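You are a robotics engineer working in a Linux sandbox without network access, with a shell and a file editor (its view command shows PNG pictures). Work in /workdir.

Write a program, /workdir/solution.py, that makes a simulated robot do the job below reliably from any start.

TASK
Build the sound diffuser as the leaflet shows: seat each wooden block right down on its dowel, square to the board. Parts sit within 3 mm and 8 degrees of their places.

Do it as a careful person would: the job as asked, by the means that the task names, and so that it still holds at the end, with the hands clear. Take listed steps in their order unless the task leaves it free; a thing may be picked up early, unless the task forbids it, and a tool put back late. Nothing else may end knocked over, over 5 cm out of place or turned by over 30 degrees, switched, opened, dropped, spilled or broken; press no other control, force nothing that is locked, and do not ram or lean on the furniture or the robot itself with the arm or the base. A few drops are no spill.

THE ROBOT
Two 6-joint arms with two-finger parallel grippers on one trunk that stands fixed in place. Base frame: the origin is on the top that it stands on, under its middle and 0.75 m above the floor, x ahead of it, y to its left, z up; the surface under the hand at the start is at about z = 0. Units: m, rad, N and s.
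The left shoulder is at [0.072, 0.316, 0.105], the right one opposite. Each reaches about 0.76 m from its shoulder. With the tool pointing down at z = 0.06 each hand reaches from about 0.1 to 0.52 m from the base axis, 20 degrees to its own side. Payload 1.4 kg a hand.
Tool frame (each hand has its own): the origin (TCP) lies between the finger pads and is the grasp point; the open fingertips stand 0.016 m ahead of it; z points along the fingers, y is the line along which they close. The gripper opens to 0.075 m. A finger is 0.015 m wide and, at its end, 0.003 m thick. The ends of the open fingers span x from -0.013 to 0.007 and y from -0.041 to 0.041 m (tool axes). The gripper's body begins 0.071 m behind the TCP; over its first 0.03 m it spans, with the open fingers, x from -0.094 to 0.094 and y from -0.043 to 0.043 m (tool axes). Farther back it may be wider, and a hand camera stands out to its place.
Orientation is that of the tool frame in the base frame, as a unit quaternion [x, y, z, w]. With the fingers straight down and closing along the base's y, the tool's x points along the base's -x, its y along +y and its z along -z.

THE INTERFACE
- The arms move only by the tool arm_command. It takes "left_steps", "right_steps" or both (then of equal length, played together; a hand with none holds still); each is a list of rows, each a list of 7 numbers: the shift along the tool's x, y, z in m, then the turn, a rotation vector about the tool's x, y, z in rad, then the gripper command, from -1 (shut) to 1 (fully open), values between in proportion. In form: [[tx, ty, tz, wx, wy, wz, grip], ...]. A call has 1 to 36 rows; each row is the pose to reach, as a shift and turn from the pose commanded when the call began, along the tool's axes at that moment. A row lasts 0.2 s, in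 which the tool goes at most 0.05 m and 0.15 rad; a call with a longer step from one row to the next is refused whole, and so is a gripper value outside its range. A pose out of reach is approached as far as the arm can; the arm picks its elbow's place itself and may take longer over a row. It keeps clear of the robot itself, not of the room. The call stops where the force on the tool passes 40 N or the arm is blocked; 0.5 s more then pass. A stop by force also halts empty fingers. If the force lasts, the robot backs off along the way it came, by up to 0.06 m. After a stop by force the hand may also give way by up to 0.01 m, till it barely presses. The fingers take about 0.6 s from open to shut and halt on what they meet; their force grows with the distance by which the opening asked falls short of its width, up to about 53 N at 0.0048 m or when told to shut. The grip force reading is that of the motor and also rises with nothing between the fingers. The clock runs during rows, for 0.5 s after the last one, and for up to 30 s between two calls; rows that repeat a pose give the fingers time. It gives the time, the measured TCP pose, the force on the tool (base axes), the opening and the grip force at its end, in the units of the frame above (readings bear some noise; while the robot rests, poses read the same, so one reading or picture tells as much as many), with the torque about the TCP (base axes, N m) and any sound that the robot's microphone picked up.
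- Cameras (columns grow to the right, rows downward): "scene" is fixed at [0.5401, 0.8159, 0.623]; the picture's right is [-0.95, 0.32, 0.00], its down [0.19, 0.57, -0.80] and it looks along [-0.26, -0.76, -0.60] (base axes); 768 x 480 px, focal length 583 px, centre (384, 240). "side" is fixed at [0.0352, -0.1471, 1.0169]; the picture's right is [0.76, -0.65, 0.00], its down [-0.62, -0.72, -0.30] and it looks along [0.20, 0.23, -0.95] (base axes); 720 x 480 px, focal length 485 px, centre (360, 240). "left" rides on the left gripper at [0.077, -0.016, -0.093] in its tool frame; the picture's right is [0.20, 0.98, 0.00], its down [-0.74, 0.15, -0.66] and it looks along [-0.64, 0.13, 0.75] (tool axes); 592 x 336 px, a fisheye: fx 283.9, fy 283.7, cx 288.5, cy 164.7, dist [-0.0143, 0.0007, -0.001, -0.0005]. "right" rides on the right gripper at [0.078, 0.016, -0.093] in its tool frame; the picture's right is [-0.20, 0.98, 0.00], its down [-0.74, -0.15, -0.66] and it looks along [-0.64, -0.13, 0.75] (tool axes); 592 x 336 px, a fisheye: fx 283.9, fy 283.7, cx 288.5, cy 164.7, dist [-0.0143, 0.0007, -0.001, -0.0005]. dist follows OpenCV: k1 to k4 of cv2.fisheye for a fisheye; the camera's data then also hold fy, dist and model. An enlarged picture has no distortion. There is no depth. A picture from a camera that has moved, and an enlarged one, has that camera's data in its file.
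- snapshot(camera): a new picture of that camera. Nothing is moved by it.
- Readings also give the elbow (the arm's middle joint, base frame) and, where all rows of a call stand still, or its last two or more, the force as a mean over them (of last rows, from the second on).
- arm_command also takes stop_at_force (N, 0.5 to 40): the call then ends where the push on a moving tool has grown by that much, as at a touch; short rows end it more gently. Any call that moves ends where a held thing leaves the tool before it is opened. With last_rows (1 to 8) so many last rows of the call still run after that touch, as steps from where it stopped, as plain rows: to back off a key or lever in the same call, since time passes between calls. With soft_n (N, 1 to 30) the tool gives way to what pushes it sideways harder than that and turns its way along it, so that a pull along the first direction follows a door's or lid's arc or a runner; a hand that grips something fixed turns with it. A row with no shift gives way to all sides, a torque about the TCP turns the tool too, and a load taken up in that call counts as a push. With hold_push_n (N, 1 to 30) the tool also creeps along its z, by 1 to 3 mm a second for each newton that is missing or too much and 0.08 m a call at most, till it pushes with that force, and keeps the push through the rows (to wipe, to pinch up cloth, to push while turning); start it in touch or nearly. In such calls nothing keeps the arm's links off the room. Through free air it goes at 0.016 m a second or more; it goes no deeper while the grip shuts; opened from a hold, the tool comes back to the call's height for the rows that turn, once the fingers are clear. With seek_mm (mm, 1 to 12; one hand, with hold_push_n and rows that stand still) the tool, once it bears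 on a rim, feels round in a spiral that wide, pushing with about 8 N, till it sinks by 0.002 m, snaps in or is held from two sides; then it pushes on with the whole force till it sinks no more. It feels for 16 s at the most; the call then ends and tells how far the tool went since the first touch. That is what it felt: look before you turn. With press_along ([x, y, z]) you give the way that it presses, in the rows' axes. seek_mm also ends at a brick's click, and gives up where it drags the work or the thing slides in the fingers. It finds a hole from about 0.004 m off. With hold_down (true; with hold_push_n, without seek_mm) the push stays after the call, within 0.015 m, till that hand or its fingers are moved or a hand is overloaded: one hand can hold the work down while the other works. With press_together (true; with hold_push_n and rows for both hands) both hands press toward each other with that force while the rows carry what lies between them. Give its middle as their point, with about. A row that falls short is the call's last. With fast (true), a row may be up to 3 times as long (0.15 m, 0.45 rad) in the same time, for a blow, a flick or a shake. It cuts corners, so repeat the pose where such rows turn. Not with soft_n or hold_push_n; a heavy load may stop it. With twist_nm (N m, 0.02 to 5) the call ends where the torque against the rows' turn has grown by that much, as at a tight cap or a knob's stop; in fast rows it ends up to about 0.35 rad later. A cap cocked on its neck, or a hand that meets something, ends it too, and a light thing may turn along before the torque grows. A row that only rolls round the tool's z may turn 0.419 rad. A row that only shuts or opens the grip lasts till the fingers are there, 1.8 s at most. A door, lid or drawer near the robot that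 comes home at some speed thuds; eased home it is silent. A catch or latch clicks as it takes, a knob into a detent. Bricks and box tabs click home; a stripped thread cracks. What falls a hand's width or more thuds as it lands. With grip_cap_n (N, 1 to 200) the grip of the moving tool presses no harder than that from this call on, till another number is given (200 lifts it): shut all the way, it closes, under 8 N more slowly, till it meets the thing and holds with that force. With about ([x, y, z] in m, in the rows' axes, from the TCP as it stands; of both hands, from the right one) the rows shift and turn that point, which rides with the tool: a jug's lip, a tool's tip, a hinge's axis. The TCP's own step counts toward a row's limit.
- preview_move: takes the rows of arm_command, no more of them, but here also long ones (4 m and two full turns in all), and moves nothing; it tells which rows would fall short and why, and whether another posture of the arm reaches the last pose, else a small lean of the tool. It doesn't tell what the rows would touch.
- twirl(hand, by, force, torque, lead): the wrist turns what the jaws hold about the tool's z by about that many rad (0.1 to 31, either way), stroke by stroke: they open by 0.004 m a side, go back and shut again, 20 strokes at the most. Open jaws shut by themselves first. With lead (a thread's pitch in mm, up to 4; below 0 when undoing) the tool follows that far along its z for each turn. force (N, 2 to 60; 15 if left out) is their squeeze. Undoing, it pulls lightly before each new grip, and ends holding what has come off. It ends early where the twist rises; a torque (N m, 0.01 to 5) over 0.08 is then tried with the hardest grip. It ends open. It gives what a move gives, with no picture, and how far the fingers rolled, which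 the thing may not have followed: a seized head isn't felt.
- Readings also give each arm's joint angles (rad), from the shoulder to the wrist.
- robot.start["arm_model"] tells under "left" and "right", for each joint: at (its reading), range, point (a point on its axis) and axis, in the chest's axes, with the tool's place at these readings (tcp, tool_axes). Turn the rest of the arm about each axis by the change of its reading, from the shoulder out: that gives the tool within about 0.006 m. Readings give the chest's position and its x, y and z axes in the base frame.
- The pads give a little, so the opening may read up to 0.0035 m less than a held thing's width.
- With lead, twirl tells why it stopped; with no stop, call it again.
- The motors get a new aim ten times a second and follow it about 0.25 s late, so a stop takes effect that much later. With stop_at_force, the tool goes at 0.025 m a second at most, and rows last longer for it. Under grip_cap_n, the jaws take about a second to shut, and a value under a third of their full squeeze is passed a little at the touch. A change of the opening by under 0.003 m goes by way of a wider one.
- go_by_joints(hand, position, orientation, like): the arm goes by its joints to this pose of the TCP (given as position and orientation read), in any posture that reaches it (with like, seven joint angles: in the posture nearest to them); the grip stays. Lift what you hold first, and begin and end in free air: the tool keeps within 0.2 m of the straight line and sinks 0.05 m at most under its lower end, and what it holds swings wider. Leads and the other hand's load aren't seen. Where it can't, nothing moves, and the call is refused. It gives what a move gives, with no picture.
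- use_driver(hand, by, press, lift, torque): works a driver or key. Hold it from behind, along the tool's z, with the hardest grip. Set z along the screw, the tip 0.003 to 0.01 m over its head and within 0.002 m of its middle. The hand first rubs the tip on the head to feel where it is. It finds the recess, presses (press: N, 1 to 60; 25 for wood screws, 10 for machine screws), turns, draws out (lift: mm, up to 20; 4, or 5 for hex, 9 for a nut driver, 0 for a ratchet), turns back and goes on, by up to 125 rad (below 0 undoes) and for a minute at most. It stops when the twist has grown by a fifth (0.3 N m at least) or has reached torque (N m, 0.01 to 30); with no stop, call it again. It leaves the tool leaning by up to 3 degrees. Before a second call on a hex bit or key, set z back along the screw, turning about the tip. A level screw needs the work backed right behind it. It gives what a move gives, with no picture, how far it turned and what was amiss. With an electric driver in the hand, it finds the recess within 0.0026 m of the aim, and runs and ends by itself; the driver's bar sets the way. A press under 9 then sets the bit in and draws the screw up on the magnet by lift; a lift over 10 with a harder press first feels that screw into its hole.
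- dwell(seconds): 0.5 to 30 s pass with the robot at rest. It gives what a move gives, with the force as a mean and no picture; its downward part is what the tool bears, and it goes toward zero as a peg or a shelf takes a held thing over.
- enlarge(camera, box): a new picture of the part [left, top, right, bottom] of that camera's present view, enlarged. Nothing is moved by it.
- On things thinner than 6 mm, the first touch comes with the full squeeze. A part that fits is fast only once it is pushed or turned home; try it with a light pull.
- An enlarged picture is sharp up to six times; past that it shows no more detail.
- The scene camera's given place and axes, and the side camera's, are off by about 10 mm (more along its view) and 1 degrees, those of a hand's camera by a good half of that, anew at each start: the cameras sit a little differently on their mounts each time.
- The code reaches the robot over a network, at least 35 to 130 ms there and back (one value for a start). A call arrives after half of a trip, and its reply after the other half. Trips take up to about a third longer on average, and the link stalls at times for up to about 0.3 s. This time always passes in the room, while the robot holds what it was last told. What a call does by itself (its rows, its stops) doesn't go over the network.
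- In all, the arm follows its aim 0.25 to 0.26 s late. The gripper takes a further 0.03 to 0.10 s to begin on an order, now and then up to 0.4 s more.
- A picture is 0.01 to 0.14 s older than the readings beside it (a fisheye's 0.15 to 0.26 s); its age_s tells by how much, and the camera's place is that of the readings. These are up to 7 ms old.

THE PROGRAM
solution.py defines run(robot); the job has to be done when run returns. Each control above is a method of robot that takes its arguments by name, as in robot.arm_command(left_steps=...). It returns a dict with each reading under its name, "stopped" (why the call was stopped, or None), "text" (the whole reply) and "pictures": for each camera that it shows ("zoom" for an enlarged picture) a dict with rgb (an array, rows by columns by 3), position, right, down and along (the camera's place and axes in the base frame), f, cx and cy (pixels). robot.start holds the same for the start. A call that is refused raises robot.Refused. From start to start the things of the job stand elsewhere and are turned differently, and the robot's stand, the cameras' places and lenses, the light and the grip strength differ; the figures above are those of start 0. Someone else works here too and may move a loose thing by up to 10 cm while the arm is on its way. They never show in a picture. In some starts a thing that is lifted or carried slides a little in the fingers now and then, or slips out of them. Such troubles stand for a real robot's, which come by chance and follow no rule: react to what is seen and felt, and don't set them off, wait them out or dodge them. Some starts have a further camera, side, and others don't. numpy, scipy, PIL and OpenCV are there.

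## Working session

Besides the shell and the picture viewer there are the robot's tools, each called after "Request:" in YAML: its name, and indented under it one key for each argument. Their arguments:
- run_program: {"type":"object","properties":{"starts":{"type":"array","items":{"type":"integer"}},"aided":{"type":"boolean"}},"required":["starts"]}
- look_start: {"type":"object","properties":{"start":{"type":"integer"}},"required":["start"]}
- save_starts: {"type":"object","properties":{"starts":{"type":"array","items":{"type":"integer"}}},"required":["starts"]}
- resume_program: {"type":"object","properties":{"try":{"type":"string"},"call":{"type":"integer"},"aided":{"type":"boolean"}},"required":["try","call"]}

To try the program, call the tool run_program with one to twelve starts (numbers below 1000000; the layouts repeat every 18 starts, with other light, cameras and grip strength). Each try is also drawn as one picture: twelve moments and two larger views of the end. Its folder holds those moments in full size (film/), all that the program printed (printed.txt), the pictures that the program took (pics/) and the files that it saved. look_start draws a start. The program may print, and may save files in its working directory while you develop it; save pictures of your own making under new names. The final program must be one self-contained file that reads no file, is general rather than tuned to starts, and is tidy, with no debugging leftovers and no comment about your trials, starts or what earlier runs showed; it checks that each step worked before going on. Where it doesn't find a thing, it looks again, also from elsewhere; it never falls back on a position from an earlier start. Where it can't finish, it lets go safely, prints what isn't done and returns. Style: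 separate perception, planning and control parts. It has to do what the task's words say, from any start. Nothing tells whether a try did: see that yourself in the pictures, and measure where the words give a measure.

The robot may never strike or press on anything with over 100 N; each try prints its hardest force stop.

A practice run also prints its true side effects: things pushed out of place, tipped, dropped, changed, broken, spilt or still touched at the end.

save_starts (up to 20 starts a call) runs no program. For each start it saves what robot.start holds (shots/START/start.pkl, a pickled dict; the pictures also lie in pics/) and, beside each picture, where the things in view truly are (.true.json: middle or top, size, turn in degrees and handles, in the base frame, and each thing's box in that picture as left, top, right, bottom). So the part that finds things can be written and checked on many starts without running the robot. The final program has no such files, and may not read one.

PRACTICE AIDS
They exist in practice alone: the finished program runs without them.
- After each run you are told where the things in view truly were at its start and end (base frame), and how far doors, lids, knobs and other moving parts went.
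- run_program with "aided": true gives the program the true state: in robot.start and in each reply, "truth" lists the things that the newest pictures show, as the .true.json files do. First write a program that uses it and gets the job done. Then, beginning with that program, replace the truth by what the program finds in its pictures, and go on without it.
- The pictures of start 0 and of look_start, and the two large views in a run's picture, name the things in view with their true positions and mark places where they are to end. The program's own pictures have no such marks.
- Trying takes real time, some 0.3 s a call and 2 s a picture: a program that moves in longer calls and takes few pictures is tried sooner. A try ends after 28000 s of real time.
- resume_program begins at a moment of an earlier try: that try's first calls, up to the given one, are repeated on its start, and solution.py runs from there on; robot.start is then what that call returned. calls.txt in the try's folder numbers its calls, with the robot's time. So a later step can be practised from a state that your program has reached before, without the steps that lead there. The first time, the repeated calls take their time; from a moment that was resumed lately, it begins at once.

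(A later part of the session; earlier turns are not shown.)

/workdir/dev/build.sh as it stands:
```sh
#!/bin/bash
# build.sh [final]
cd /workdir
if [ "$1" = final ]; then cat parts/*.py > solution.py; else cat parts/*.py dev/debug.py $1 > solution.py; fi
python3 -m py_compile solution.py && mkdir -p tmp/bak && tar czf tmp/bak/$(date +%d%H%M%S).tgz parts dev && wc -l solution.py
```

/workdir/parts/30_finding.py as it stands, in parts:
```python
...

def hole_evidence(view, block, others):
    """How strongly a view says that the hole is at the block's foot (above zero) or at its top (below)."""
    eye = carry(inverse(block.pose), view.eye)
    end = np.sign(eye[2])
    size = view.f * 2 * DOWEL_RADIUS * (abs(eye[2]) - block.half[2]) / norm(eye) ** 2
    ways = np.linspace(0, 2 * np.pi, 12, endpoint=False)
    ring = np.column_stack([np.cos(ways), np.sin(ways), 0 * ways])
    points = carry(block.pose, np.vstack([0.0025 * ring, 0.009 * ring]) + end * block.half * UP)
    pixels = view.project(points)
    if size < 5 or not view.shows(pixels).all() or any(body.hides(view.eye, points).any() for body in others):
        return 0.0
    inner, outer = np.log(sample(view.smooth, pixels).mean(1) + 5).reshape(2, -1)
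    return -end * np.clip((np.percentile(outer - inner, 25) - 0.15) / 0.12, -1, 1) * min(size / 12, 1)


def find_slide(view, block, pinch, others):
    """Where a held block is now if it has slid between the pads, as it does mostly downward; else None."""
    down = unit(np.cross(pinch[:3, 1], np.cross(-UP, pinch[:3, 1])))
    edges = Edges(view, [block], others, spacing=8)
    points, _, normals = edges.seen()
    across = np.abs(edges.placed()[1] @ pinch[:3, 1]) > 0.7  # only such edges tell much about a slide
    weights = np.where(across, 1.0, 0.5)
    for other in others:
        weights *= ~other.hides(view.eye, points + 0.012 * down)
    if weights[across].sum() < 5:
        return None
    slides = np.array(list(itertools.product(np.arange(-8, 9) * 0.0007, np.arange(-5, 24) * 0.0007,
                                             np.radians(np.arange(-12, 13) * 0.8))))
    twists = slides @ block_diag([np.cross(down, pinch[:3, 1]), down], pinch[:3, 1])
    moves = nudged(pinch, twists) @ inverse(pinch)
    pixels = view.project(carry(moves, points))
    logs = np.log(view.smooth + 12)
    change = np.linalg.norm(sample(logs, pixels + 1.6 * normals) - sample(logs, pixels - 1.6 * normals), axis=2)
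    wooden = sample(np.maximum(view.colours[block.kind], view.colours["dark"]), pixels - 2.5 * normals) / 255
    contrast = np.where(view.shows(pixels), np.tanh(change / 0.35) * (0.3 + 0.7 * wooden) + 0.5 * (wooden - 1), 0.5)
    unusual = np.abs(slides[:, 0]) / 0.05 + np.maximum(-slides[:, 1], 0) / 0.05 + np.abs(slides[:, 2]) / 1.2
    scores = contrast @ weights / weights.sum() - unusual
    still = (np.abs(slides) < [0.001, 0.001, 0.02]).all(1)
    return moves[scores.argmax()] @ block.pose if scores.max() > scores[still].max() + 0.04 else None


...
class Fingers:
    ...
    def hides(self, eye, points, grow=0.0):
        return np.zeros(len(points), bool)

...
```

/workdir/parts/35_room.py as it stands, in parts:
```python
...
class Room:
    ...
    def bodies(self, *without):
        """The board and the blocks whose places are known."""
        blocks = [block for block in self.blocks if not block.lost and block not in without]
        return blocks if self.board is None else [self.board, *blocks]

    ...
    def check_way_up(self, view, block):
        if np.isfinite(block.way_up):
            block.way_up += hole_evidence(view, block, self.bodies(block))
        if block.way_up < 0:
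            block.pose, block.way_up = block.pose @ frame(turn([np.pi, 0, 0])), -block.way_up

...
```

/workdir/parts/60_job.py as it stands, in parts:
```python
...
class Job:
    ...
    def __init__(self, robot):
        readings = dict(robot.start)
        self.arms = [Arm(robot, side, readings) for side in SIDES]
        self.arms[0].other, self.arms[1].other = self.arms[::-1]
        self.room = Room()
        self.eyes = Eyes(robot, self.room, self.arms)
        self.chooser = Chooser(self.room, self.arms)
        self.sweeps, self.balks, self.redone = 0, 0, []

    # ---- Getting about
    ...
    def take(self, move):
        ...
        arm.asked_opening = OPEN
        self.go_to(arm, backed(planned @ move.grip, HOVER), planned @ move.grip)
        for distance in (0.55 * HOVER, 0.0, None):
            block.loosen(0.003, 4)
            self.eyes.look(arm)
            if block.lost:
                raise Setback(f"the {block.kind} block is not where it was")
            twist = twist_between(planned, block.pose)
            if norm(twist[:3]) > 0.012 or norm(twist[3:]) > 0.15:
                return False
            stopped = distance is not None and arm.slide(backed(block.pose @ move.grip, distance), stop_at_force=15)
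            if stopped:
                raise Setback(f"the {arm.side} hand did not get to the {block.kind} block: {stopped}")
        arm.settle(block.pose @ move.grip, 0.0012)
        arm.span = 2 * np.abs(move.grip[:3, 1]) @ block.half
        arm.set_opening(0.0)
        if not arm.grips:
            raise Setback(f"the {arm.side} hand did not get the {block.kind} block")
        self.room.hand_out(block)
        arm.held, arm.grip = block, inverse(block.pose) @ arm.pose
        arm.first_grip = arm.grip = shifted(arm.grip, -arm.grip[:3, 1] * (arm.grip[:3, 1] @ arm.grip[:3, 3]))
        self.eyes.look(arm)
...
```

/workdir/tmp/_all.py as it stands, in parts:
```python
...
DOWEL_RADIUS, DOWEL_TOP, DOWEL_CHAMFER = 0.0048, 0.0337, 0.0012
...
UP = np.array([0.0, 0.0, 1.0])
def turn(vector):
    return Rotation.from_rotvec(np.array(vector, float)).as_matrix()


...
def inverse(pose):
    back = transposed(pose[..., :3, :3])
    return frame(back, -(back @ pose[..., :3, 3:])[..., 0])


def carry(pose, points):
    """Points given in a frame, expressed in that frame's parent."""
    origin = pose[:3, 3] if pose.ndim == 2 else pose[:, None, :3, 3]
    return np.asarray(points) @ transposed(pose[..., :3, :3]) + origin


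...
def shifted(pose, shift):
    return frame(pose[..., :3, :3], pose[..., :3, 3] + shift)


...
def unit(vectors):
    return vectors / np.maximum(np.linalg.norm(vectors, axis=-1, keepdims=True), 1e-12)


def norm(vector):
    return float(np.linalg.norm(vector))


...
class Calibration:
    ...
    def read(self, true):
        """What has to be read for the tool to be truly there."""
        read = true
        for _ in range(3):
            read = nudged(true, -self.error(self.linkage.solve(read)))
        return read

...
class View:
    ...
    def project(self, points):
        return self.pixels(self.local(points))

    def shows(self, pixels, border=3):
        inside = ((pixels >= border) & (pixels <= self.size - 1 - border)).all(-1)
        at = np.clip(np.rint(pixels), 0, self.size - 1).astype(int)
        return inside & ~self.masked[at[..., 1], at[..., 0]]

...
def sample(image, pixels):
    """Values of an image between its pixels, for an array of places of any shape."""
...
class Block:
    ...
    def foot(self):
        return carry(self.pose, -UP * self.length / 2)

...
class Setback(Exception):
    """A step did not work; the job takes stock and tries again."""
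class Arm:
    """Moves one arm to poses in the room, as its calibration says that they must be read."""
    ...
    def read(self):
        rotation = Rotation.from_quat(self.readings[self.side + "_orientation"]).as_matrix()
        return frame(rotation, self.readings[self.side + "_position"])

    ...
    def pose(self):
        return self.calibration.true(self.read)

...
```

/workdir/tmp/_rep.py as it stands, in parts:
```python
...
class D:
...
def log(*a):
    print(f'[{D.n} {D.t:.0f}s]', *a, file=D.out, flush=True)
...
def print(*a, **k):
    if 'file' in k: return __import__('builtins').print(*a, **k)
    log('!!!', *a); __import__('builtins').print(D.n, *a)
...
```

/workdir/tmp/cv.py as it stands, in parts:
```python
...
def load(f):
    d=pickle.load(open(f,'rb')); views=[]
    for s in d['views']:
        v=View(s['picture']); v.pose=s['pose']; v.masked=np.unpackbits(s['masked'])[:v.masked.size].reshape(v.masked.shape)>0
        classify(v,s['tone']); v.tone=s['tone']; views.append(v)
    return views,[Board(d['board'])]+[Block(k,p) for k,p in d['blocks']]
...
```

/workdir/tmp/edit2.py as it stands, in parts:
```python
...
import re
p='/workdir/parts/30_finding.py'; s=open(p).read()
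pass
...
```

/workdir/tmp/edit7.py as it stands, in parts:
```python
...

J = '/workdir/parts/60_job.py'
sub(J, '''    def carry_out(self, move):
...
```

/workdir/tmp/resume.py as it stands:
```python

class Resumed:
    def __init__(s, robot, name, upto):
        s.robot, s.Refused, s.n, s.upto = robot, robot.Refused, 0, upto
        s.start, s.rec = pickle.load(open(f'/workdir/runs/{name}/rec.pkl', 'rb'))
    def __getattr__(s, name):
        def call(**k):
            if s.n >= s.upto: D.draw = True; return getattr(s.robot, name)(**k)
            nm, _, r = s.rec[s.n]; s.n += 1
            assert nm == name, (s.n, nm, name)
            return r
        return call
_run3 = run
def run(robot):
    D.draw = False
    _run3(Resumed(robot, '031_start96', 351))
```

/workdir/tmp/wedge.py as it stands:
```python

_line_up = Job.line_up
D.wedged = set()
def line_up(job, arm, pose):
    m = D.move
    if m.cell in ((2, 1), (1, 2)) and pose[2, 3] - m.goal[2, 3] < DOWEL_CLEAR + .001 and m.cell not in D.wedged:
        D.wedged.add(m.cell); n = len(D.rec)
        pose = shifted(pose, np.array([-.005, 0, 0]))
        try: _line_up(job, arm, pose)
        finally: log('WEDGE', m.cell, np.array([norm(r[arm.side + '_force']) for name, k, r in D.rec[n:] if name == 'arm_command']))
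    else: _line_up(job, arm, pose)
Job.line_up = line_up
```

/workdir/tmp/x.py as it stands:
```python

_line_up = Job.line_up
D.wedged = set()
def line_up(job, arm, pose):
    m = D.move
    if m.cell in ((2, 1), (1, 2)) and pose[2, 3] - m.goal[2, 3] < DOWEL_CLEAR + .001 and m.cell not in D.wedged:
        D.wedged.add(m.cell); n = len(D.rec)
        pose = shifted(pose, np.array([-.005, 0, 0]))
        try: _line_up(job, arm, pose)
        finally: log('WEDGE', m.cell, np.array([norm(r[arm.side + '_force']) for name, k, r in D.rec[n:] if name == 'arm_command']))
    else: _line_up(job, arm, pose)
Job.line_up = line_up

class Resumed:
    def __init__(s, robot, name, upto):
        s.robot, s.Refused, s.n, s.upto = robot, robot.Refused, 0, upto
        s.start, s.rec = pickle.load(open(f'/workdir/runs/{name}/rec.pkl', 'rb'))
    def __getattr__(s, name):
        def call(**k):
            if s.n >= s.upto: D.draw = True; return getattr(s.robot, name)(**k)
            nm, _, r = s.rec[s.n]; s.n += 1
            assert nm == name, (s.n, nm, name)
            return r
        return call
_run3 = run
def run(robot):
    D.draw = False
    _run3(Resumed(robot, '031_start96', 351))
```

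```bash
cd /workdir && cat > tmp/edit8.py <<'EOF'
def sub(path, old, new):
    s = open(path).read(); assert s.count(old) == 1, (path, old, s.count(old)); open(path, 'w').write(s.replace(old, new))
F='/workdir/parts/30_finding.py'
s=open(F).read(); a=s.index('def hole_evidence'); b=s.index('def find_slide')
s=s[:a]+'''def hole_evidence(view, block, others):
    """How strongly a view says that the hole is at the block's foot (above zero) or at its top (below).

    Seen aslant, a hole shows its lit wall and at best its two flanks are dark, so a plain look then tells little.
    """
    eye = carry(inverse(block.pose), view.eye)
    end = np.sign(eye[2])
    middle = end * block.half * UP
    steep = (abs(eye[2]) - block.half[2]) / norm(eye - middle)
    size = view.f * 2 * DOWEL_RADIUS * steep / norm(eye - middle)
    ring = turn(np.outer(np.arange(12) * np.pi / 6, UP)) @ unit(np.cross(UP, eye))
    points = carry(block.pose, np.vstack([0.0025 * ring, 0.0035 * ring, 0.0085 * ring]) + middle)
    pixels = view.project(points)
    if size < 5 or not view.shows(pixels).all() or any(body.hides(view.eye, points).any() for body in others):
        return 0.0
    inner, rim, outer = np.log(sample(view.smooth, pixels).mean(1) + 5).reshape(3, -1)
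    contrast = max(np.percentile(outer - inner, 25), (outer - rim)[::6].min())
    return -end * np.clip((contrast - 0.15) / 0.12, -np.interp(steep, (0.45, 0.8), (0, 0.6)), 1) * min(size / 12, 1)


'''+s[b:]
open(F,'w').write(s)
sub('/workdir/parts/35_room.py','''            block.way_up += hole_evidence(view, block, self.bodies(block))
''','''            block.way_up = min(block.way_up + hole_evidence(view, block, self.bodies(block)), 1.0)
''')
J='/workdir/parts/60_job.py'
sub(J,'''            if norm(twist[:3]) > 0.012 or norm(twist[3:]) > 0.15:
                return False
''','''            if norm(twist[:3]) > 0.012 or norm(twist[3:]) > 0.15:
                self.surprises.append(block)
                if self.surprises.count(block) > 3:
                    raise Setback(f"the {block.kind} block does not look the same from here")
                return False
''')
sub(J,'''        self.sweeps, self.balks, self.redone = 0, 0, []
''','''        self.sweeps, self.balks, self.redone, self.surprises = 0, 0, [], []
''')
EOF
python3 tmp/edit8.py && python3 tmp/ends.py && cat > tmp/ends5.py <<'EOF'
import pickle,numpy as np
old=[e for e in pickle.load(open('/workdir/tmp/ends_all.pkl','rb'))]
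pos={18,69,144,146,147,148,154,155,158,166,*range(168,178),180,185,186,189,191,193,*range(215,226),228,*range(230,234),243,244,248,*range(250,257)}
lab={(e['src'],round(e['cos'],5)):i in pos for i,e in enumerate(old)}
new=[e for e in pickle.load(open('/workdir/tmp/ends1.pkl','rb')) if (e['src'],round(e['cos'],5)) in lab]
h=np.array([lab[e['src'],round(e['cos'],5)] for e in new]); v=np.array([e['old'] for e in new])
print(np.sort(v[h]).round(2),np.sort(v[~h])[::-1][:10].round(2),np.median(v[~h]))
EOF
python3 tmp/ends5.py
sed -i "s/'031_start96', 351/'032_start96', 515/" tmp/resume.py; cat tmp/wedge.py tmp/resume.py > tmp/x.py; dev/build.sh tmp/x.py; EXTRA=tmp/wedge.py python3 dev/replay.py 032_start96 530 | tail -2;  grep "way up\|DIVERGED\|TAKE.*FALLEN" tmp/replay/032_start96/log.txt | cut -c1-170; sed -n 513,516p runs/032_start96/calls.txt; head -3 runs/032_start96/calls.txt
```

```text
325
[-0.19 -0.15 -0.05 -0.    0.01  0.24  0.38  0.45  0.45  0.48  0.5   0.52
  0.54  0.59  0.64  0.69  0.71  0.71  0.79  0.8   0.8   0.81  0.86  0.87
  0.91  0.94  0.96  1.    1.    1.  ] [-0. -0. -0. -0. -0. -0. -0. -0. -0. -0.] -0.39432623350121015
2593 solution.py
351 PUSH longest
calls 391 peak MB 412.5234375
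[382 686s] === TAKE left longest [484.1 198.4  20. ] [-5.  57.1 22.6] tilt 82 FALLEN z [-0.09, 1.0, 0.0] goal z [0.0, 1.0, 0.0] to [260. 290.] strain 7.1 heading -90
[390 715s]    way up longest 0.92 FLIPPED
[391 717s] === TAKE left longest [475. 303.  20.] [  4.6 -57.1  -2.4] tilt 97 FALLEN z [0.08, -1.0, 0.0] goal z [0.5, 0.87, 0.0] to [260. 290.] strain 7.2 heading 60
[391 717s] DIVERGED 391 snapshot preview_move
513 938.2 s arm_command
514 938.3 s enlarge
515 938.6 s enlarge
516 951.8 s preview_move
1 2.3 s arm_command
2 2.4 s preview_move
3 6.6 s arm_command
```

```bash
cd /workdir && python3 - <<'EOF'
s=open('/workdir/tmp/final_v1.py').read(); a=s.index('def hole_evidence'); b=s.index('def find_slide')
old=s[a:b].replace('def hole_evidence','def old_hole')
open('/workdir/tmp/oldhole.py','w').write('\n'+old+'''
new_hole = hole_evidence
def hole_evidence(*a): return (old_hole if D.n < 500 else new_hole)(*a)
''')
EOF
cat tmp/wedge.py tmp/oldhole.py > tmp/y.py; EXTRA=tmp/y.py python3 dev/replay.py 032_start96 530 | tail -1;  grep "way up\|DIVERGED\|TAKE.*FALLEN" tmp/replay/032_start96/log.txt | cut -c1-170; cat tmp/y.py tmp/resume.py > tmp/x.py; dev/build.sh tmp/x.py
```

```text
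calls 525 peak MB 412.55078125
[382 686s] === TAKE left longest [484.1 198.4  20. ] [-5.  57.1 22.6] tilt 82 FALLEN z [-0.09, 1.0, 0.0] goal z [0.0, 1.0, 0.0] to [260. 290.] strain 7.1 heading -90
[402 734s] === TAKE left longest [260.2 238.1  20. ] [ 0.2 57.3 -6.4] tilt 52 FALLEN z [0.0, 1.0, -0.0] goal z [0.0, 0.0, 1.0] to [160.  50.] strain 0.0 heading -120
[482 878s]    way up longest 0.28 FLIPPED
[482 878s] === TAKE left longest [157.9  47.3 105. ] [  0.    0.  -29.6] tilt 127 FALLEN z [0.0, 0.0, -1.0] goal z [-0.5, -0.87, 0.0] to [160.  50.] strain 2.0 heading -1
[515 938s] === TAKE left longest [63.5 22.1 20. ] [24.3 51.9 -4.3] tilt 45 FALLEN z [0.42, 0.91, -0.0] goal z [0.0, 0.0, 1.0] to [160.  90.] strain 1.2 heading 60
[519 963s]    way up longest 1.00 FLIPPED
[519 963s] === TAKE left longest [107.2 116.6  20. ] [-24.3 -51.9 -28.8] tilt 105 FALLEN z [-0.42, -0.91, 0.0] goal z [-0.0, -1.0, 0.0] to [160.  30.] strain 2.5 heading 
[525 975s] DIVERGED 525 preview_move snapshot
2612 solution.py
```

Request:
resume_program:
  try: "032_start96"
  call: 515
  aided: true

```text
start 96: the program ran to its end; ended at 1142 s after 99 calls; force stops 0; side effects: none; picture: runs/033_start96/film.png
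truly, at the start (base frame, m): short wooden block middle [0.22, -0.229, 0.015], turned 64.0 degrees; short wooden block middle [0.305, 0.386, 0.015], turned -13.0 degrees; short wooden block middle [0.159, 0.159, 0.015], turned -109.0 degrees; medium wooden block middle [0.346, -0.082, 0.028], turned -80.0 degrees; medium wooden block middle [0.264, 0.319, 0.028], turned -68.0 degrees; medium wooden block middle [0.434, -0.201, 0.028], turned -87.0 degrees; long wooden block middle [0.221, -0.057, 0.04], turned 151.0 degrees; long wooden block middle [0.408, 0.239, 0.04], turned -131.0 degrees; long wooden block middle [0.346, -0.166, 0.04], turned -59.0 degrees; long wooden block middle [0.314, 0.252, 0.04], turned -80.0 degrees; longest wooden block middle [0.486, 0.254, 0.053], turned -98.0 degrees; longest wooden block middle [0.412, 0.353, 0.053], turned -92.0 degrees; longest wooden block middle [0.451, -0.092, 0.053], turned -100.0 degrees; body sleeve middle [0.45, -0.295, 0.032], turned -90.0 degrees; head grille middle [0.41, -0.385, 0.035], turned -90.0 degrees; trim ring middle [0.31, -0.295, 0.005], turned -90.0 degrees
truly, at the end (base frame, m): short wooden block middle [0.348, 0.059, 0.033], turned 90.0 degrees; short wooden block middle [0.307, 0.142, 0.033], turned 180.0 degrees; short wooden block middle [0.39, 0.101, 0.033], turned 1.0 degrees; medium wooden block middle [0.431, 0.101, 0.046], turned -90.0 degrees; medium wooden block middle [0.348, 0.142, 0.046], turned 0.0 degrees; medium wooden block middle [0.307, 0.018, 0.046], turned -89.0 degrees; long wooden block middle [0.431, 0.142, 0.058], turned -179.0 degrees; long wooden block middle [0.307, 0.101, 0.058], turned -90.0 degrees; long wooden block middle [0.348, 0.018, 0.058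], turned -90.0 degrees; long wooden block middle [0.39, 0.059, 0.058], turned -90.0 degrees; longest wooden block middle [0.348, 0.101, 0.071], turned -180.0 degrees; longest wooden block middle [0.431, 0.059, 0.071], turned -90.0 degrees; longest wooden block middle [0.39, 0.018, 0.071], turned 0.0 degrees; microphone chassis on its stand middle [0.38, -0.52, 0.056], turned -90.0 degrees; transformer can middle [0.28, -0.385, 0.015], turned -90.0 degrees; red tape gun middle [0.164, 0.754, 0.029], turned 10.0 degrees
331 the longest block left the left hand
351 PUSH longest
496 the longest block left the left hand
519 the longest block is not where it was
614 All thirteen blocks are seated.
```

```bash
cd /workdir && awk '/\[515 /{f=1} f' runs/033_start96/log.txt | grep -v "look . ok.*\]  $\|load None\|END" | cut -c1-170 | head -14; cat > tmp/late.py <<'EOF'

_follow = Arm.follow
D.chance = None; D.dropped = []
def follow(arm, postures):
    if D.chance is None: D.chance = np.random.default_rng(int(abs(D.start['right_force'][0] * 10) + D.start['pictures']['scene']['rgb'].sum()))
    held = arm.held
    if held is not None and D.move.cell is not None and held.length > .07 and D.move.cell not in D.dropped and len(D.dropped) < 4 and (D.move.cell[0] < 2 or D.chance.uniform() < .3) and D.move.cell != (1, 2):
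        D.dropped.append(D.move.cell)
        far = D.move.cell[0] == 0
        _play = arm.play
        def play(poses, **o):
            del arm.play
            true = np.array([arm.calibration.true(p) for p in poses]); foot = true @ inverse(arm.grip)
            over = np.flatnonzero(np.abs(carry(inverse(D.job.room.board.pose), foot[:, :3, 3]))[:, :2].max(1) < .125)
            k = int(D.chance.integers(over[0], max(over[0] + 1, len(poses) - 5))) + 1 if len(over) else len(poses) // 2
            arm.play(poses[:max(k - 3, 1)])
            last = poses[max(k - 4, 0):k]
            if far: last = np.array([shifted(p, np.array([.035, 0, .012]) * (i + 1) / len(last)) for i, p in enumerate(last)])
            rows = arm.rows(arm.read, last); r = rows[arm.side + '_steps']
            r[-1][6] = r[max(len(r) - 2, 0)][6] = .35; r += [r[-1][:6] + [.35]] * 2 + [r[-1][:6] + [-1]] * 4
            arm.readings.update(arm.robot.arm_command(**rows, fast=True))
            log('@@@ DROPPED', held.kind, 'from', arm.pose[:3, 3] * 1000)
            raise Setback('injected drop')
        arm.play = play
    _follow(arm, postures)
Arm.follow = follow
EOF
dev/build.sh tmp/late.py
```

```text
[515 938s] find_strayed longest 6 views 8s (array([85.6, 69.7, 20. ]), [0.42, 0.91, -0.0], 'rests', True, [np.float64(0.28), np.float64(0.59), np.float64(0.69), np.float6
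[515 938s] === TAKE left longest [63.5 22.1 20. ] [24.3 51.9 -4.3] tilt 45 FALLEN z [0.42, 0.91, -0.0] goal z [0.0, 0.0, 1.0] to [160.  90.] strain 1.2 heading 60
[516 938s]    truth longest wooden block [180.  70.  20.] yaw 92.0 tilt 90
[519 979s] look l ok moved [-0.4 -0.2 -0.5 -0.  -0.1 -0.1]  lost:['longest']
[519 979s] !!! the longest block is not where it was
[522 979s] look l ok moved [-0.1 -0.  -0.1 -0.  -0.   0. ]  lost:['longest']
[527 996s] look l ok moved [-0.2 -0.5  0.5  0.   0.1 -0.1]  lost:['longest']
[530 999s] look l ok moved [ 0.7  0.6  0.2  0.2 -0.   0.1]  lost:['longest']
[533 1003s] look l ok moved [ 0.2 -0.3  0.4 -0.2 -0.2 -0.1]  lost:['longest']
[537 1009s] find_strayed longest 6 views 9s (array([181.5,  74.6,  20. ]), [-0.38, 0.93, 0.0], 'rests', True, [np.float64(0.53), np.float64(0.7), np.float64(0.21), np.flo
[537 1009s]    way up longest 1.00 FLIPPED
[537 1009s] === TAKE right longest [161.7 123.2  20. ] [ 21.5 -53.1  22. ] tilt 45 FALLEN z [0.38, -0.93, -0.0] goal z [0.0, 0.0, 1.0] to [180.  10.] strain 0.0 heading -
[547 1037s] look r ok moved [-0.2  0.2 -0.  -0.   0.   0.1] longest [162.4 122.9  19.9] [ 21.4 -53.2  21.9] 
[552 1050s] look r ok moved [-1.2  0.8 -0.7  0.2 -0.   0.2] longest [181.2  10.   24.9] [-0.5  0.2 30.3] 
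2591 solution.py
```

Request:
run_program:
  starts: [60,61,62,63,64,65]
  aided: true

```text
start 60: the program ran to its end; ended at 1271 s after 662 calls; force stops 0; side effects: none; picture: runs/034_start60/film.png
truly, at the start (base frame, m): short wooden block middle [0.22, -0.229, 0.015], turned 64.0 degrees; short wooden block middle [0.305, 0.386, 0.015], turned -13.0 degrees; short wooden block middle [0.159, 0.159, 0.015], turned -109.0 degrees; medium wooden block middle [0.346, -0.082, 0.028], turned -80.0 degrees; medium wooden block middle [0.264, 0.319, 0.028], turned -68.0 degrees; medium wooden block middle [0.434, -0.201, 0.028], turned -87.0 degrees; long wooden block middle [0.221, -0.057, 0.04], turned 151.0 degrees; long wooden block middle [0.408, 0.239, 0.04], turned -131.0 degrees; long wooden block middle [0.346, -0.166, 0.04], turned -59.0 degrees; long wooden block middle [0.314, 0.252, 0.04], turned -80.0 degrees; longest wooden block middle [0.486, 0.254, 0.053], turned -98.0 degrees; longest wooden block middle [0.412, 0.353, 0.053], turned -92.0 degrees; longest wooden block middle [0.451, -0.092, 0.053], turned -100.0 degrees; body sleeve middle [0.45, -0.295, 0.032], turned -90.0 degrees; head grille middle [0.41, -0.385, 0.035], turned -90.0 degrees; trim ring middle [0.31, -0.295, 0.005], turned -90.0 degrees
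truly, at the end (base frame, m): short wooden block middle [0.349, 0.059, 0.033], turned 90.0 degrees; short wooden block middle [0.391, 0.101, 0.033], turned -90.0 degrees; short wooden block middle [0.308, 0.142, 0.033], turned -90.0 degrees; medium wooden block middle [0.349, 0.142, 0.046], turned 0.0 degrees; medium wooden block middle [0.432, 0.101, 0.046], turned 1.0 degrees; medium wooden block middle [0.308, 0.018, 0.046], turned -90.0 degrees; long wooden block middle [0.432, 0.142, 0.058], turned 180.0 degrees; long wooden block middle [0.35, 0.018, 0.058], turned 180.0 degrees; long wooden block middle [0.308, 0.101, 0.058], turned -1.0 degrees; long wooden block middle [0.391, 0.059, 0.058], turned -90.0 degrees; longest wooden block middle [0.349, 0.101, 0.071], turned -90.0 degrees; longest wooden block middle [0.432, 0.059, 0.071], turned -91.0 degrees; longest wooden block middle [0.391, 0.018, 0.071], turned 90.0 degrees; microphone chassis on its stand middle [0.38, -0.52, 0.056], turned -90.0 degrees; transformer can middle [0.28, -0.385, 0.015], turned -90.0 degrees; red tape gun middle [0.164, 0.754, 0.029], turned 10.0 degrees
220 injected drop
354 injected drop
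477 injected drop
495 PUSH longest
504 the right hand was stopped in pushing the longest block: stopped in row 5 (right hand): the force on the tool changed by as much as was asked; the commanded pose now lies on the row's line, as far along as the tool got
528 PUSH longest
570 the left hand did not get to the longest block: stopped in row 3 (left hand): the force on the tool changed by as much as was asked; the commanded pose now lies on the row's line, as far along as the tool got
662 All thirteen blocks are seated.

start 61: the program ran to its end; ended at 1259 s after 721 calls; force stops 0; side effects: df long was dropped, not set down; df long was dropped, not set down; picture: runs/034_start61/film.png
truly, at the start (base frame, m): short wooden block middle [0.171, -0.08, 0.015], turned -66.0 degrees; short wooden block middle [0.168, 0.403, 0.015], turned -95.0 degrees; short wooden block middle [0.246, 0.395, 0.015], turned -104.0 degrees; medium wooden block middle [0.27, 0.037, 0.028], turned -79.0 degrees; medium wooden block middle [0.333, 0.529, 0.028], turned -106.0 degrees; medium wooden block middle [0.356, 0.0, 0.028], turned 116.0 degrees; long wooden block middle [0.177, 0.062, 0.04], turned -53.0 degrees; long wooden block middle [0.455, 0.38, 0.04], turned -88.0 degrees; long wooden block middle [0.3, -0.072, 0.04], turned -118.0 degrees; long wooden block middle [0.328, 0.326, 0.04], turned -72.0 degrees; longest wooden block middle [0.537, 0.412, 0.053], turned -71.0 degrees; longest wooden block middle [0.341, 0.414, 0.053], turned -101.0 degrees; longest wooden block middle [0.443, 0.037, 0.053], turned 117.0 degrees; head grille middle [0.41, -0.285, 0.035], turned -90.0 degrees; body sleeve middle [0.45, -0.195, 0.032], turned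 -90.0 degrees; transformer can middle [0.28, -0.285, 0.015], turned -90.0 degrees
truly, at the end (base frame, m): short wooden block middle [0.391, 0.201, 0.033], turned 90.0 degrees; short wooden block middle [0.349, 0.159, 0.033], turned 90.0 degrees; short wooden block middle [0.308, 0.242, 0.033], turned 180.0 degrees; medium wooden block middle [0.349, 0.242, 0.046], turned -90.0 degrees; medium wooden block middle [0.308, 0.118, 0.046], turned -93.0 degrees; medium wooden block middle [0.432, 0.201, 0.046], turned 90.0 degrees; long wooden block middle [0.308, 0.201, 0.058], turned -90.0 degrees; long wooden block middle [0.349, 0.118, 0.058], turned 180.0 degrees; long wooden block middle [0.391, 0.159, 0.058], turned -90.0 degrees; long wooden block middle [0.432, 0.242, 0.058], turned -90.0 degrees; longest wooden block middle [0.35, 0.201, 0.071], turned -90.0 degrees; longest wooden block middle [0.432, 0.159, 0.071], turned 180.0 degrees; longest wooden block middle [0.391, 0.118, 0.071], turned 180.0 degrees; microphone chassis on its stand middle [0.38, -0.42, 0.056], turned -90.0 degrees; transformer can middle [0.28, -0.285, 0.015], turned -90.0 degrees; head grille middle [0.41, -0.285, 0.035], turned -90.0 degrees
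217 injected drop
339 injected drop
466 injected drop
572 injected drop
721 All thirteen blocks are seated.

start 62: the program ran to its end; ended at 1627 s after 821 calls; force stops 0; side effects: none; picture: runs/034_start62/film.png
truly, at the start (base frame, m): short wooden block middle [0.191, -0.057, 0.015], turned 96.0 degrees; short wooden block middle [0.183, 0.283, 0.015], turned -58.0 degrees; short wooden block middle [0.258, 0.321, 0.015], turned -120.0 degrees; medium wooden block middle [0.422, -0.059, 0.028], turned -128.0 degrees; medium wooden block middle [0.3, 0.468, 0.028], turned -47.0 degrees; medium wooden block middle [0.466, -0.149, 0.028], turned -71.0 degrees; long wooden block middle [0.13, 0.065, 0.04], turned -103.0 degrees; long wooden block middle [0.415, 0.313, 0.04], turned -96.0 degrees; long wooden block middle [0.347, -0.125, 0.04], turned -15.0 degrees; long wooden block middle [0.348, 0.34, 0.04], turned -95.0 degrees; longest wooden block middle [0.474, 0.307, 0.053], turned -89.0 degrees; longest wooden block middle [0.461, 0.429, 0.053], turned -125.0 degrees; longest wooden block middle [0.497, -0.054, 0.053], turned 104.0 degrees; head grille middle [0.41, -0.335, 0.035], turned -90.0 degrees; body sleeve middle [0.45, -0.245, 0.032], turned -90.0 degrees; trim ring middle [0.31, -0.245, 0.005], turned -90.0 degrees
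truly, at the end (base frame, m): short wooden block middle [0.349, 0.109, 0.033], turned -180.0 degrees; short wooden block middle [0.308, 0.192, 0.033], turned 179.0 degrees; short wooden block middle [0.391, 0.151, 0.033], turned 180.0 degrees; medium wooden block middle [0.432, 0.151, 0.046], turned -89.0 degrees; medium wooden block middle [0.349, 0.192, 0.046], turned -90.0 degrees; medium wooden block middle [0.308, 0.068, 0.046], turned -89.0 degrees; long wooden block middle [0.349, 0.068, 0.058], turned 0.0 degrees; long wooden block middle [0.391, 0.109, 0.058], turned -90.0 degrees; long wooden block middle [0.308, 0.151, 0.058], turned -90.0 degrees; long wooden block middle [0.432, 0.192, 0.058], turned -180.0 degrees; longest wooden block middle [0.504, 0.02, 0.02], turned 124.0 degrees; longest wooden block middle [0.432, 0.109, 0.071], turned 180.0 degrees; longest wooden block middle [0.349, 0.151, 0.071], turned 180.0 degrees; microphone chassis on its stand middle [0.38, -0.47, 0.056], turned -90.0 degrees; transformer can middle [0.28, -0.335, 0.015], turned -90.0 degrees; head grille middle [0.41, -0.335, 0.035], turned -90.0 degrees
232 injected drop
372 injected drop
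528 injected drop
630 injected drop
821 Not done: no longest block in row 2, column 4.

start 63: the program ran to its end; ended at 1114 s after 554 calls; force stops 0; side effects: none; picture: runs/034_start63/film.png
truly, at the start (base frame, m): short wooden block middle [0.169, -0.141, 0.015], turned 166.0 degrees; short wooden block middle [0.345, 0.301, 0.015], turned -50.0 degrees; short wooden block middle [0.225, 0.324, 0.015], turned -74.0 degrees; medium wooden block middle [0.234, 0.032, 0.028], turned -99.0 degrees; medium wooden block middle [0.338, 0.375, 0.028], turned 19.0 degrees; medium wooden block middle [0.369, -0.122, 0.028], turned -59.0 degrees; long wooden block middle [0.138, 0.082, 0.04], turned -32.0 degrees; long wooden block middle [0.419, 0.316, 0.04], turned -86.0 degrees; long wooden block middle [0.255, -0.06, 0.04], turned 164.0 degrees; long wooden block middle [0.211, 0.202, 0.04], turned -87.0 degrees; longest wooden block middle [0.502, 0.342, 0.053], turned -168.0 degrees; longest wooden block middle [0.507, 0.405, 0.053], turned 87.0 degrees; longest wooden block middle [0.443, -0.052, 0.053], turned -169.0 degrees; head grille middle [0.41, -0.335, 0.035], turned -90.0 degrees; body sleeve middle [0.45, -0.245, 0.032], turned -90.0 degrees; trim ring middle [0.31, -0.245, 0.005], turned -90.0 degrees
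truly, at the end (base frame, m): short wooden block middle [0.391, 0.151, 0.033], turned -90.0 degrees; short wooden block middle [0.308, 0.192, 0.033], turned -92.0 degrees; short wooden block middle [0.349, 0.109, 0.033], turned -90.0 degrees; medium wooden block middle [0.432, 0.151, 0.046], turned -1.0 degrees; medium wooden block middle [0.349, 0.192, 0.046], turned -1.0 degrees; medium wooden block middle [0.308, 0.068, 0.046], turned -90.0 degrees; long wooden block middle [0.391, 0.109, 0.058], turned 90.0 degrees; long wooden block middle [0.308, 0.151, 0.058], turned 90.0 degrees; long wooden block middle [0.495, 0.123, 0.027], turned -179.0 degrees; long wooden block middle [0.349, 0.068, 0.058], turned -90.0 degrees; longest wooden block middle [0.502, 0.342, 0.053], turned -168.0 degrees; longest wooden block middle [0.507, 0.405, 0.053], turned 87.0 degrees; longest wooden block middle [0.443, -0.052, 0.053], turned -169.0 degrees; microphone chassis on its stand middle [0.38, -0.47, 0.056], turned -90.0 degrees; transformer can middle [0.28, -0.335, 0.015], turned -90.0 degrees; head grille middle [0.41, -0.335, 0.035], turned -90.0 degrees
239 injected drop
332 injected drop
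554 Not done: no long block in row 1, column 1; no longest block in row 1, column 3; no longest block in row 2, column 4; no longest block in row 3, column 2.

start 64: the program ran to its end; ended at 1505 s after 810 calls; force stops 0; side effects: none; picture: runs/034_start64/film.png
truly, at the start (base frame, m): short wooden block middle [0.119, -0.149, 0.015], turned -64.0 degrees; short wooden block middle [0.18, 0.246, 0.015], turned -53.0 degrees; short wooden block middle [0.208, 0.128, 0.015], turned -10.0 degrees; medium wooden block middle [0.334, -0.086, 0.028], turned -76.0 degrees; medium wooden block middle [0.342, 0.349, 0.028], turned -98.0 degrees; medium wooden block middle [0.354, -0.219, 0.028], turned -101.0 degrees; long wooden block middle [0.237, -0.091, 0.04], turned 49.0 degrees; long wooden block middle [0.416, 0.241, 0.04], turned -119.0 degrees; long wooden block middle [0.345, -0.154, 0.04], turned -83.0 degrees; long wooden block middle [0.325, 0.238, 0.04], turned -89.0 degrees; longest wooden block middle [0.546, 0.267, 0.053], turned -63.0 degrees; longest wooden block middle [0.464, 0.32, 0.053], turned -70.0 degrees; longest wooden block middle [0.441, -0.094, 0.053], turned -83.0 degrees; body sleeve middle [0.45, -0.295, 0.032], turned -90.0 degrees; head grille middle [0.41, -0.385, 0.035], turned -90.0 degrees; trim ring middle [0.31, -0.295, 0.005], turned -90.0 degrees
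truly, at the end (base frame, m): short wooden block middle [0.349, 0.059, 0.033], turned -90.0 degrees; short wooden block middle [0.391, 0.101, 0.033], turned -179.0 degrees; short wooden block middle [0.308, 0.142, 0.033], turned 0.0 degrees; medium wooden block middle [0.432, 0.101, 0.046], turned 1.0 degrees; medium wooden block middle [0.349, 0.142, 0.046], turned 180.0 degrees; medium wooden block middle [0.308, 0.018, 0.046], turned -180.0 degrees; long wooden block middle [0.432, 0.142, 0.058], turned 90.0 degrees; long wooden block middle [0.308, 0.101, 0.058], turned 0.0 degrees; long wooden block middle [0.349, 0.018, 0.058], turned -90.0 degrees; long wooden block middle [0.391, 0.059, 0.058], turned -90.0 degrees; longest wooden block middle [0.432, 0.059, 0.071], turned 90.0 degrees; longest wooden block middle [0.391, 0.018, 0.071], turned -89.0 degrees; longest wooden block middle [0.349, 0.101, 0.071], turned 0.0 degrees; microphone chassis on its stand middle [0.38, -0.52, 0.056], turned -90.0 degrees; transformer can middle [0.28, -0.385, 0.015], turned -90.0 degrees; red tape gun middle [0.164, 0.754, 0.029], turned 10.0 degrees
232 injected drop
284 the long block left the left hand
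384 injected drop
443 injected drop
525 injected drop
559 the longest block left the right hand
580 PUSH longest
726 the longest block does not go onto its dowel
810 All thirteen blocks are seated.

start 65: the program ran to its end; ended at 1457 s after 795 calls; force stops 0; side effects: none; picture: runs/034_start65/film.png
truly, at the start (base frame, m): short wooden block middle [0.159, -0.136, 0.015], turned 143.0 degrees; short wooden block middle [0.15, 0.27, 0.015], turned -44.0 degrees; short wooden block middle [0.251, 0.227, 0.015], turned -116.0 degrees; medium wooden block middle [0.209, -0.039, 0.028], turned -96.0 degrees; medium wooden block middle [0.174, 0.367, 0.028], turned 139.0 degrees; medium wooden block middle [0.435, -0.171, 0.028], turned -111.0 degrees; long wooden block middle [0.198, 0.041, 0.04], turned 37.0 degrees; long wooden block middle [0.447, 0.278, 0.04], turned -82.0 degrees; long wooden block middle [0.241, -0.208, 0.04], turned 160.0 degrees; long wooden block middle [0.377, 0.219, 0.04], turned -103.0 degrees; longest wooden block middle [0.514, 0.279, 0.053], turned -108.0 degrees; longest wooden block middle [0.475, 0.389, 0.053], turned 77.0 degrees; longest wooden block middle [0.415, -0.064, 0.053], turned 165.0 degrees; body sleeve middle [0.45, -0.295, 0.032], turned -90.0 degrees; head grille middle [0.41, -0.385, 0.035], turned -90.0 degrees; trim ring middle [0.31, -0.295, 0.005], turned -90.0 degrees
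truly, at the end (base frame, m): short wooden block middle [0.308, 0.142, 0.033], turned -180.0 degrees; short wooden block middle [0.391, 0.101, 0.033], turned 91.0 degrees; short wooden block middle [0.349, 0.059, 0.033], turned -90.0 degrees; medium wooden block middle [0.432, 0.101, 0.046], turned 0.0 degrees; medium wooden block middle [0.349, 0.142, 0.046], turned 90.0 degrees; medium wooden block middle [0.308, 0.018, 0.046], turned 0.0 degrees; long wooden block middle [0.308, 0.1, 0.058], turned -90.0 degrees; long wooden block middle [0.391, 0.059, 0.058], turned -90.0 degrees; long wooden block middle [0.349, 0.018, 0.058], turned 90.0 degrees; long wooden block middle [0.432, 0.142, 0.058], turned -90.0 degrees; longest wooden block middle [0.432, 0.059, 0.071], turned -90.0 degrees; longest wooden block middle [0.349, 0.101, 0.071], turned 90.0 degrees; longest wooden block middle [0.391, 0.018, 0.071], turned 180.0 degrees; microphone chassis on its stand middle [0.38, -0.52, 0.056], turned -90.0 degrees; transformer can middle [0.28, -0.385, 0.015], turned -90.0 degrees; head grille middle [0.41, -0.385, 0.035], turned -90.0 degrees
108 there is no free way for the left arm
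112 there is no free way for the left arm
281 injected drop
514 injected drop
599 injected drop
795 All thirteen blocks are seated.
```

```bash
cd /workdir && for s in 62 63; do echo "#### $s"; n=$(grep -n "@@@" runs/034_start$s/log.txt | tail -1 | cut -d: -f1); tail -n +$n runs/034_start$s/log.txt | grep -v "look . ok\|load None\|END\|UNLOC" | sed 's/np.float64//g; s/np.False_/F/; s/array//' | cut -c1-210 | head -26; done; echo; grep -h "PUSH\|!!!" runs/034_start6[04]/log.txt | cut -c1-190
```

```text
#### 62
[630 1185s] @@@ DROPPED longest from [468.1 108.6 256.1]
[630 1185s] !!! injected drop
[631 1186s]    truth longest wooden block [504.  20.  20.] yaw 124.0 tilt 90
[651 1227s] find_strayed longest 6 views 15s (([507.1,  29.6,  20. ]), [-0.26, 0.97, -0.0], 'rests', True, [-0.0, (0.62), (0.62), (0.52), (0.42), (0.63)], [0.0, 0.0, 0.0, 0.0, 0.0, 0.0])
[651 1227s] === TAKE left longest [458.5 438.6   0. ] [ -0.    0.  -35.6] tilt 18  to (0, 2) strain 0.0 heading 1
[661 1259s] --- seat [([ 12.1, -11.9,  35.7]), array([ 4. , -4. , 20.7]), array([ 0. ,  0. , 20.7])]
[663 1265s]    truth longest wooden block [443.  97. 108.] yaw 180.0 tilt 0
[672 1277s] --- SEATED longest@(0, 2) [ 0.1 -0.  -0. ] [-0.  -0.  -0.6]
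[672 1277s] === TAKE left longest [489.8 -51.3   0. ] [ 0.   0.  44.2] tilt 34  to (2, 1) strain 0.9 heading 1
[684 1295s] --- seat [([11.9, 12.1, 75.7]), array([ 4. ,  4. , 60.7]), array([ 0. ,  0. , 60.7])]
[686 1300s]    truth longest wooden block [418.  39. 227.] yaw 160.0 tilt 17
[687 1304s]    truth longest wooden block [359. 161. 147.] yaw 180.0 tilt 0
[703 1324s] --- SEATED longest@(2, 1) [0.  0.1 0. ] [ 0.1  0.1 -0.1]
[704 1326s] SWEEP ['longest']
[727 1375s] find_strayed longest 6 views 17s (([507.1,  29.5,  20. ]), [-0.27, 0.96, -0.0], 'rests', True, [(0.33), (0.42), -0.0, (0.5), (0.49), (0.5)], [0.0, 0.0, 0.0, 0.0, 0.0, 0.0])
[727 1375s] SWEEP ['longest']
[753 1455s] find_strayed longest 4 views 12s (([507. ,  29.5,  20. ]), [-0.27, 0.96, -0.0], 'rests', True, [(0.51), (0.35), (0.5), (0.51)], [0.0, 0.0, 0.0, 0.0])
[753 1455s] SWEEP ['longest']
[776 1515s] find_strayed longest 6 views 13s (([507.3,  29.5,  20. ]), [-0.26, 0.96, 0.0], 'rests', True, [-0.0, -0.0, (0.46), -0.0, (0.51), (0.51)], [0.0, 0.0, 0.0, 0.0, 0.0, 0.0])
[776 1515s] SWEEP ['longest']
[799 1574s] find_strayed longest 4 views 9s (([507.1,  29.5,  20. ]), [-0.27, 0.96, 0.0], 'rests', True, [-0.0, (0.19), (0.51), (0.51)], [0.0, 0.0, 0.0, 0.0])
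[799 1574s] SWEEP ['longest']
[821 1627s] find_strayed longest 6 views 14s (([507.4,  29.6,  20. ]), [-0.26, 0.96, 0.0], 'rests', True, [(0.12), (0.57), -0.0, -0.0, (0.51), (0.52)], [0.0, 0.0, 0.0, 0.0, 0.0, 0.0])
[821 1627s] !!! Not done: no longest block in row 2, column 4.
[821 1627s] real time 1796 cpu 326
#### 63
[332 595s] @@@ DROPPED long from [298.2 139.5 166.1]
[332 595s] !!! injected drop
[350 618s] find_strayed long 6 views 16s (([242.7, 201.6,  30.1]), [0.93, -0.29, 0.23], 'rests', F, [(0.11), (0.66), (0.61), -0.0, (0.67), (0.66)], [0.0, 0.0, 0.0, 0.0, 0.0, 0.0])
[350 618s] === TAKE left long [205.6 213.3  21.1] [ 53.2 -17.  -16.7] tilt 82 FALLEN z [0.93, -0.29, 0.23] goal z [0.5, 0.87, 0.0] to [160. 110.] strain 2.0 heading 60
[362 663s]    truth long wooden block [159. 112.  47.] yaw -64.0 tilt 91
[370 672s] === TAKE left long [139.5  72.9  20. ] [ 28.6  49.6 -30. ] tilt 52 FALLEN z [0.5, 0.87, 0.0] goal z [0.0, 0.0, 1.0] to [140.  10.] strain 0.0 heading 60
[375 692s]    way up long 1.00 FLIPPED
[375 692s] === TAKE right long [179.2 142.9  20. ] [-28.4 -49.8 -29.7] tilt 60 FALLEN z [-0.49, -0.87, 0.0] goal z [0.0, 0.0, 1.0] to [140.  10.] strain 0.3 heading -30
[401 751s] === TAKE left long [138.1  12.3   0. ] [  0.   -0.  -31.6] tilt 18  to (3, 1) strain 0.0 heading 0
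[416 783s] --- seat [([-12. , -12. ,  35.7]), array([-4. , -4. , 20.7]), array([ 0. ,  0. , 20.7])]
[419 792s]    truth long wooden block [294. 139.  96.] yaw 89.0 tilt 0
[434 811s] --- SEATED long@(3, 1) [ 0.3  0.1 -0. ] [ 0.3  0.1 -0.3]
[435 813s] SWEEP ['long']
[458 859s] find_strayed long 6 views 14s (([499.3, 125.5,  26.3]), [-0.02, 1.0, 0.01], 'rests', F, [(-0.05), (0.3), (0.12), -0.0, (0.45), (0.48)], [0.0, 0.0, 0.0, 0.0, 0.0, 0.0])
[458 859s] SWEEP ['long']
[482 920s] find_strayed long 4 views 9s (([499.3, 125.6,  26.4]), [-0.03, 1.0, 0.01], 'rests', F, [(0.23), -0.0, (0.46), (0.48)], [0.0, 0.0, 0.0, 0.0])
[482 920s] SWEEP ['long']
[507 990s] find_strayed long 5 views 12s (([499.3, 125.6,  26.4]), [0.04, -1.0, -0.02], 'rests', F, [(0.04), -0.0, -0.0, (0.47), (0.48)], [0.0, 0.0, 0.0, 0.0, 0.0])
[507 990s] SWEEP ['long']
[530 1051s] find_strayed long 5 views 13s (([499.2, 125.8,  26.3]), [0.05, -1.0, -0.03], 'rests', F, [-0.0, (0.37), -0.0, (0.47), (0.47)], [0.0, 0.0, 0.0, 0.0, 0.0])
[530 1051s] SWEEP ['long']
[554 1113s] find_strayed long 5 views 13s (([499.3, 125.6,  26.1]), [0.03, -1.0, -0.01], 'rests', F, [(0.38), (0.37), -0.0, (0.46), (0.49)], [0.0, 0.0, 0.0, 0.0, 0.0])
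[554 1113s] !!! Not done: no long block in row 1, column 1; no longest block in row 1, column 3; no longest block in row 2, column 4; no longest block in row 3, column 2.
[554 1113s] real time 1136 cpu 231

[220 395s] !!! injected drop
[354 634s] !!! injected drop
[477 883s] !!! injected drop
[495 909s] === PUSH right longest [499.1 -24.6  25.8] [-2.4 57.2  2.3] tool [495.1 -53.2  48.9] [0.11, 0.78, -0.62] by [  0.3 156.    0. ] strain 21.2
[495 909s] !!! PUSH longest
[504 945s] !!! the right hand was stopped in pushing the longest block: stopped in row 5 (right hand): the force on the tool changed by as much as was asked; the commanded pose now lies on t
[528 996s] === PUSH right longest [498.7 -25.   26.1] [-2.4 57.2  2.4] tool [494.4 -55.9  45. ] [0.13, 0.92, -0.36] by [  0.3 136.    0. ] strain 23.2
[528 996s] !!! PUSH longest
[570 1108s] !!! the left hand did not get to the longest block: stopped in row 3 (left hand): the force on the tool changed by as much as was asked; the commanded pose now lies on the row's 
[662 1271s] !!! All thirteen blocks are seated.
[232 424s] !!! injected drop
[284 532s] !!! the long block left the left hand
[384 702s] !!! injected drop
[443 810s] !!! injected drop
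[525 970s] !!! injected drop
[559 1049s] !!! the longest block left the right hand
[580 1090s] === PUSH left longest [377.7 -28.1  38. ] [57.3 -0.2 27.6] tool [452.7   0.5  58.5] [0.55, 0.15, -0.83] by [-82.2 -81.9   0. ] strain 3.3
[580 1090s] !!! PUSH longest
[726 1368s] !!! the longest block does not go onto its dowel
[810 1505s] !!! All thirteen blocks are seated.
```

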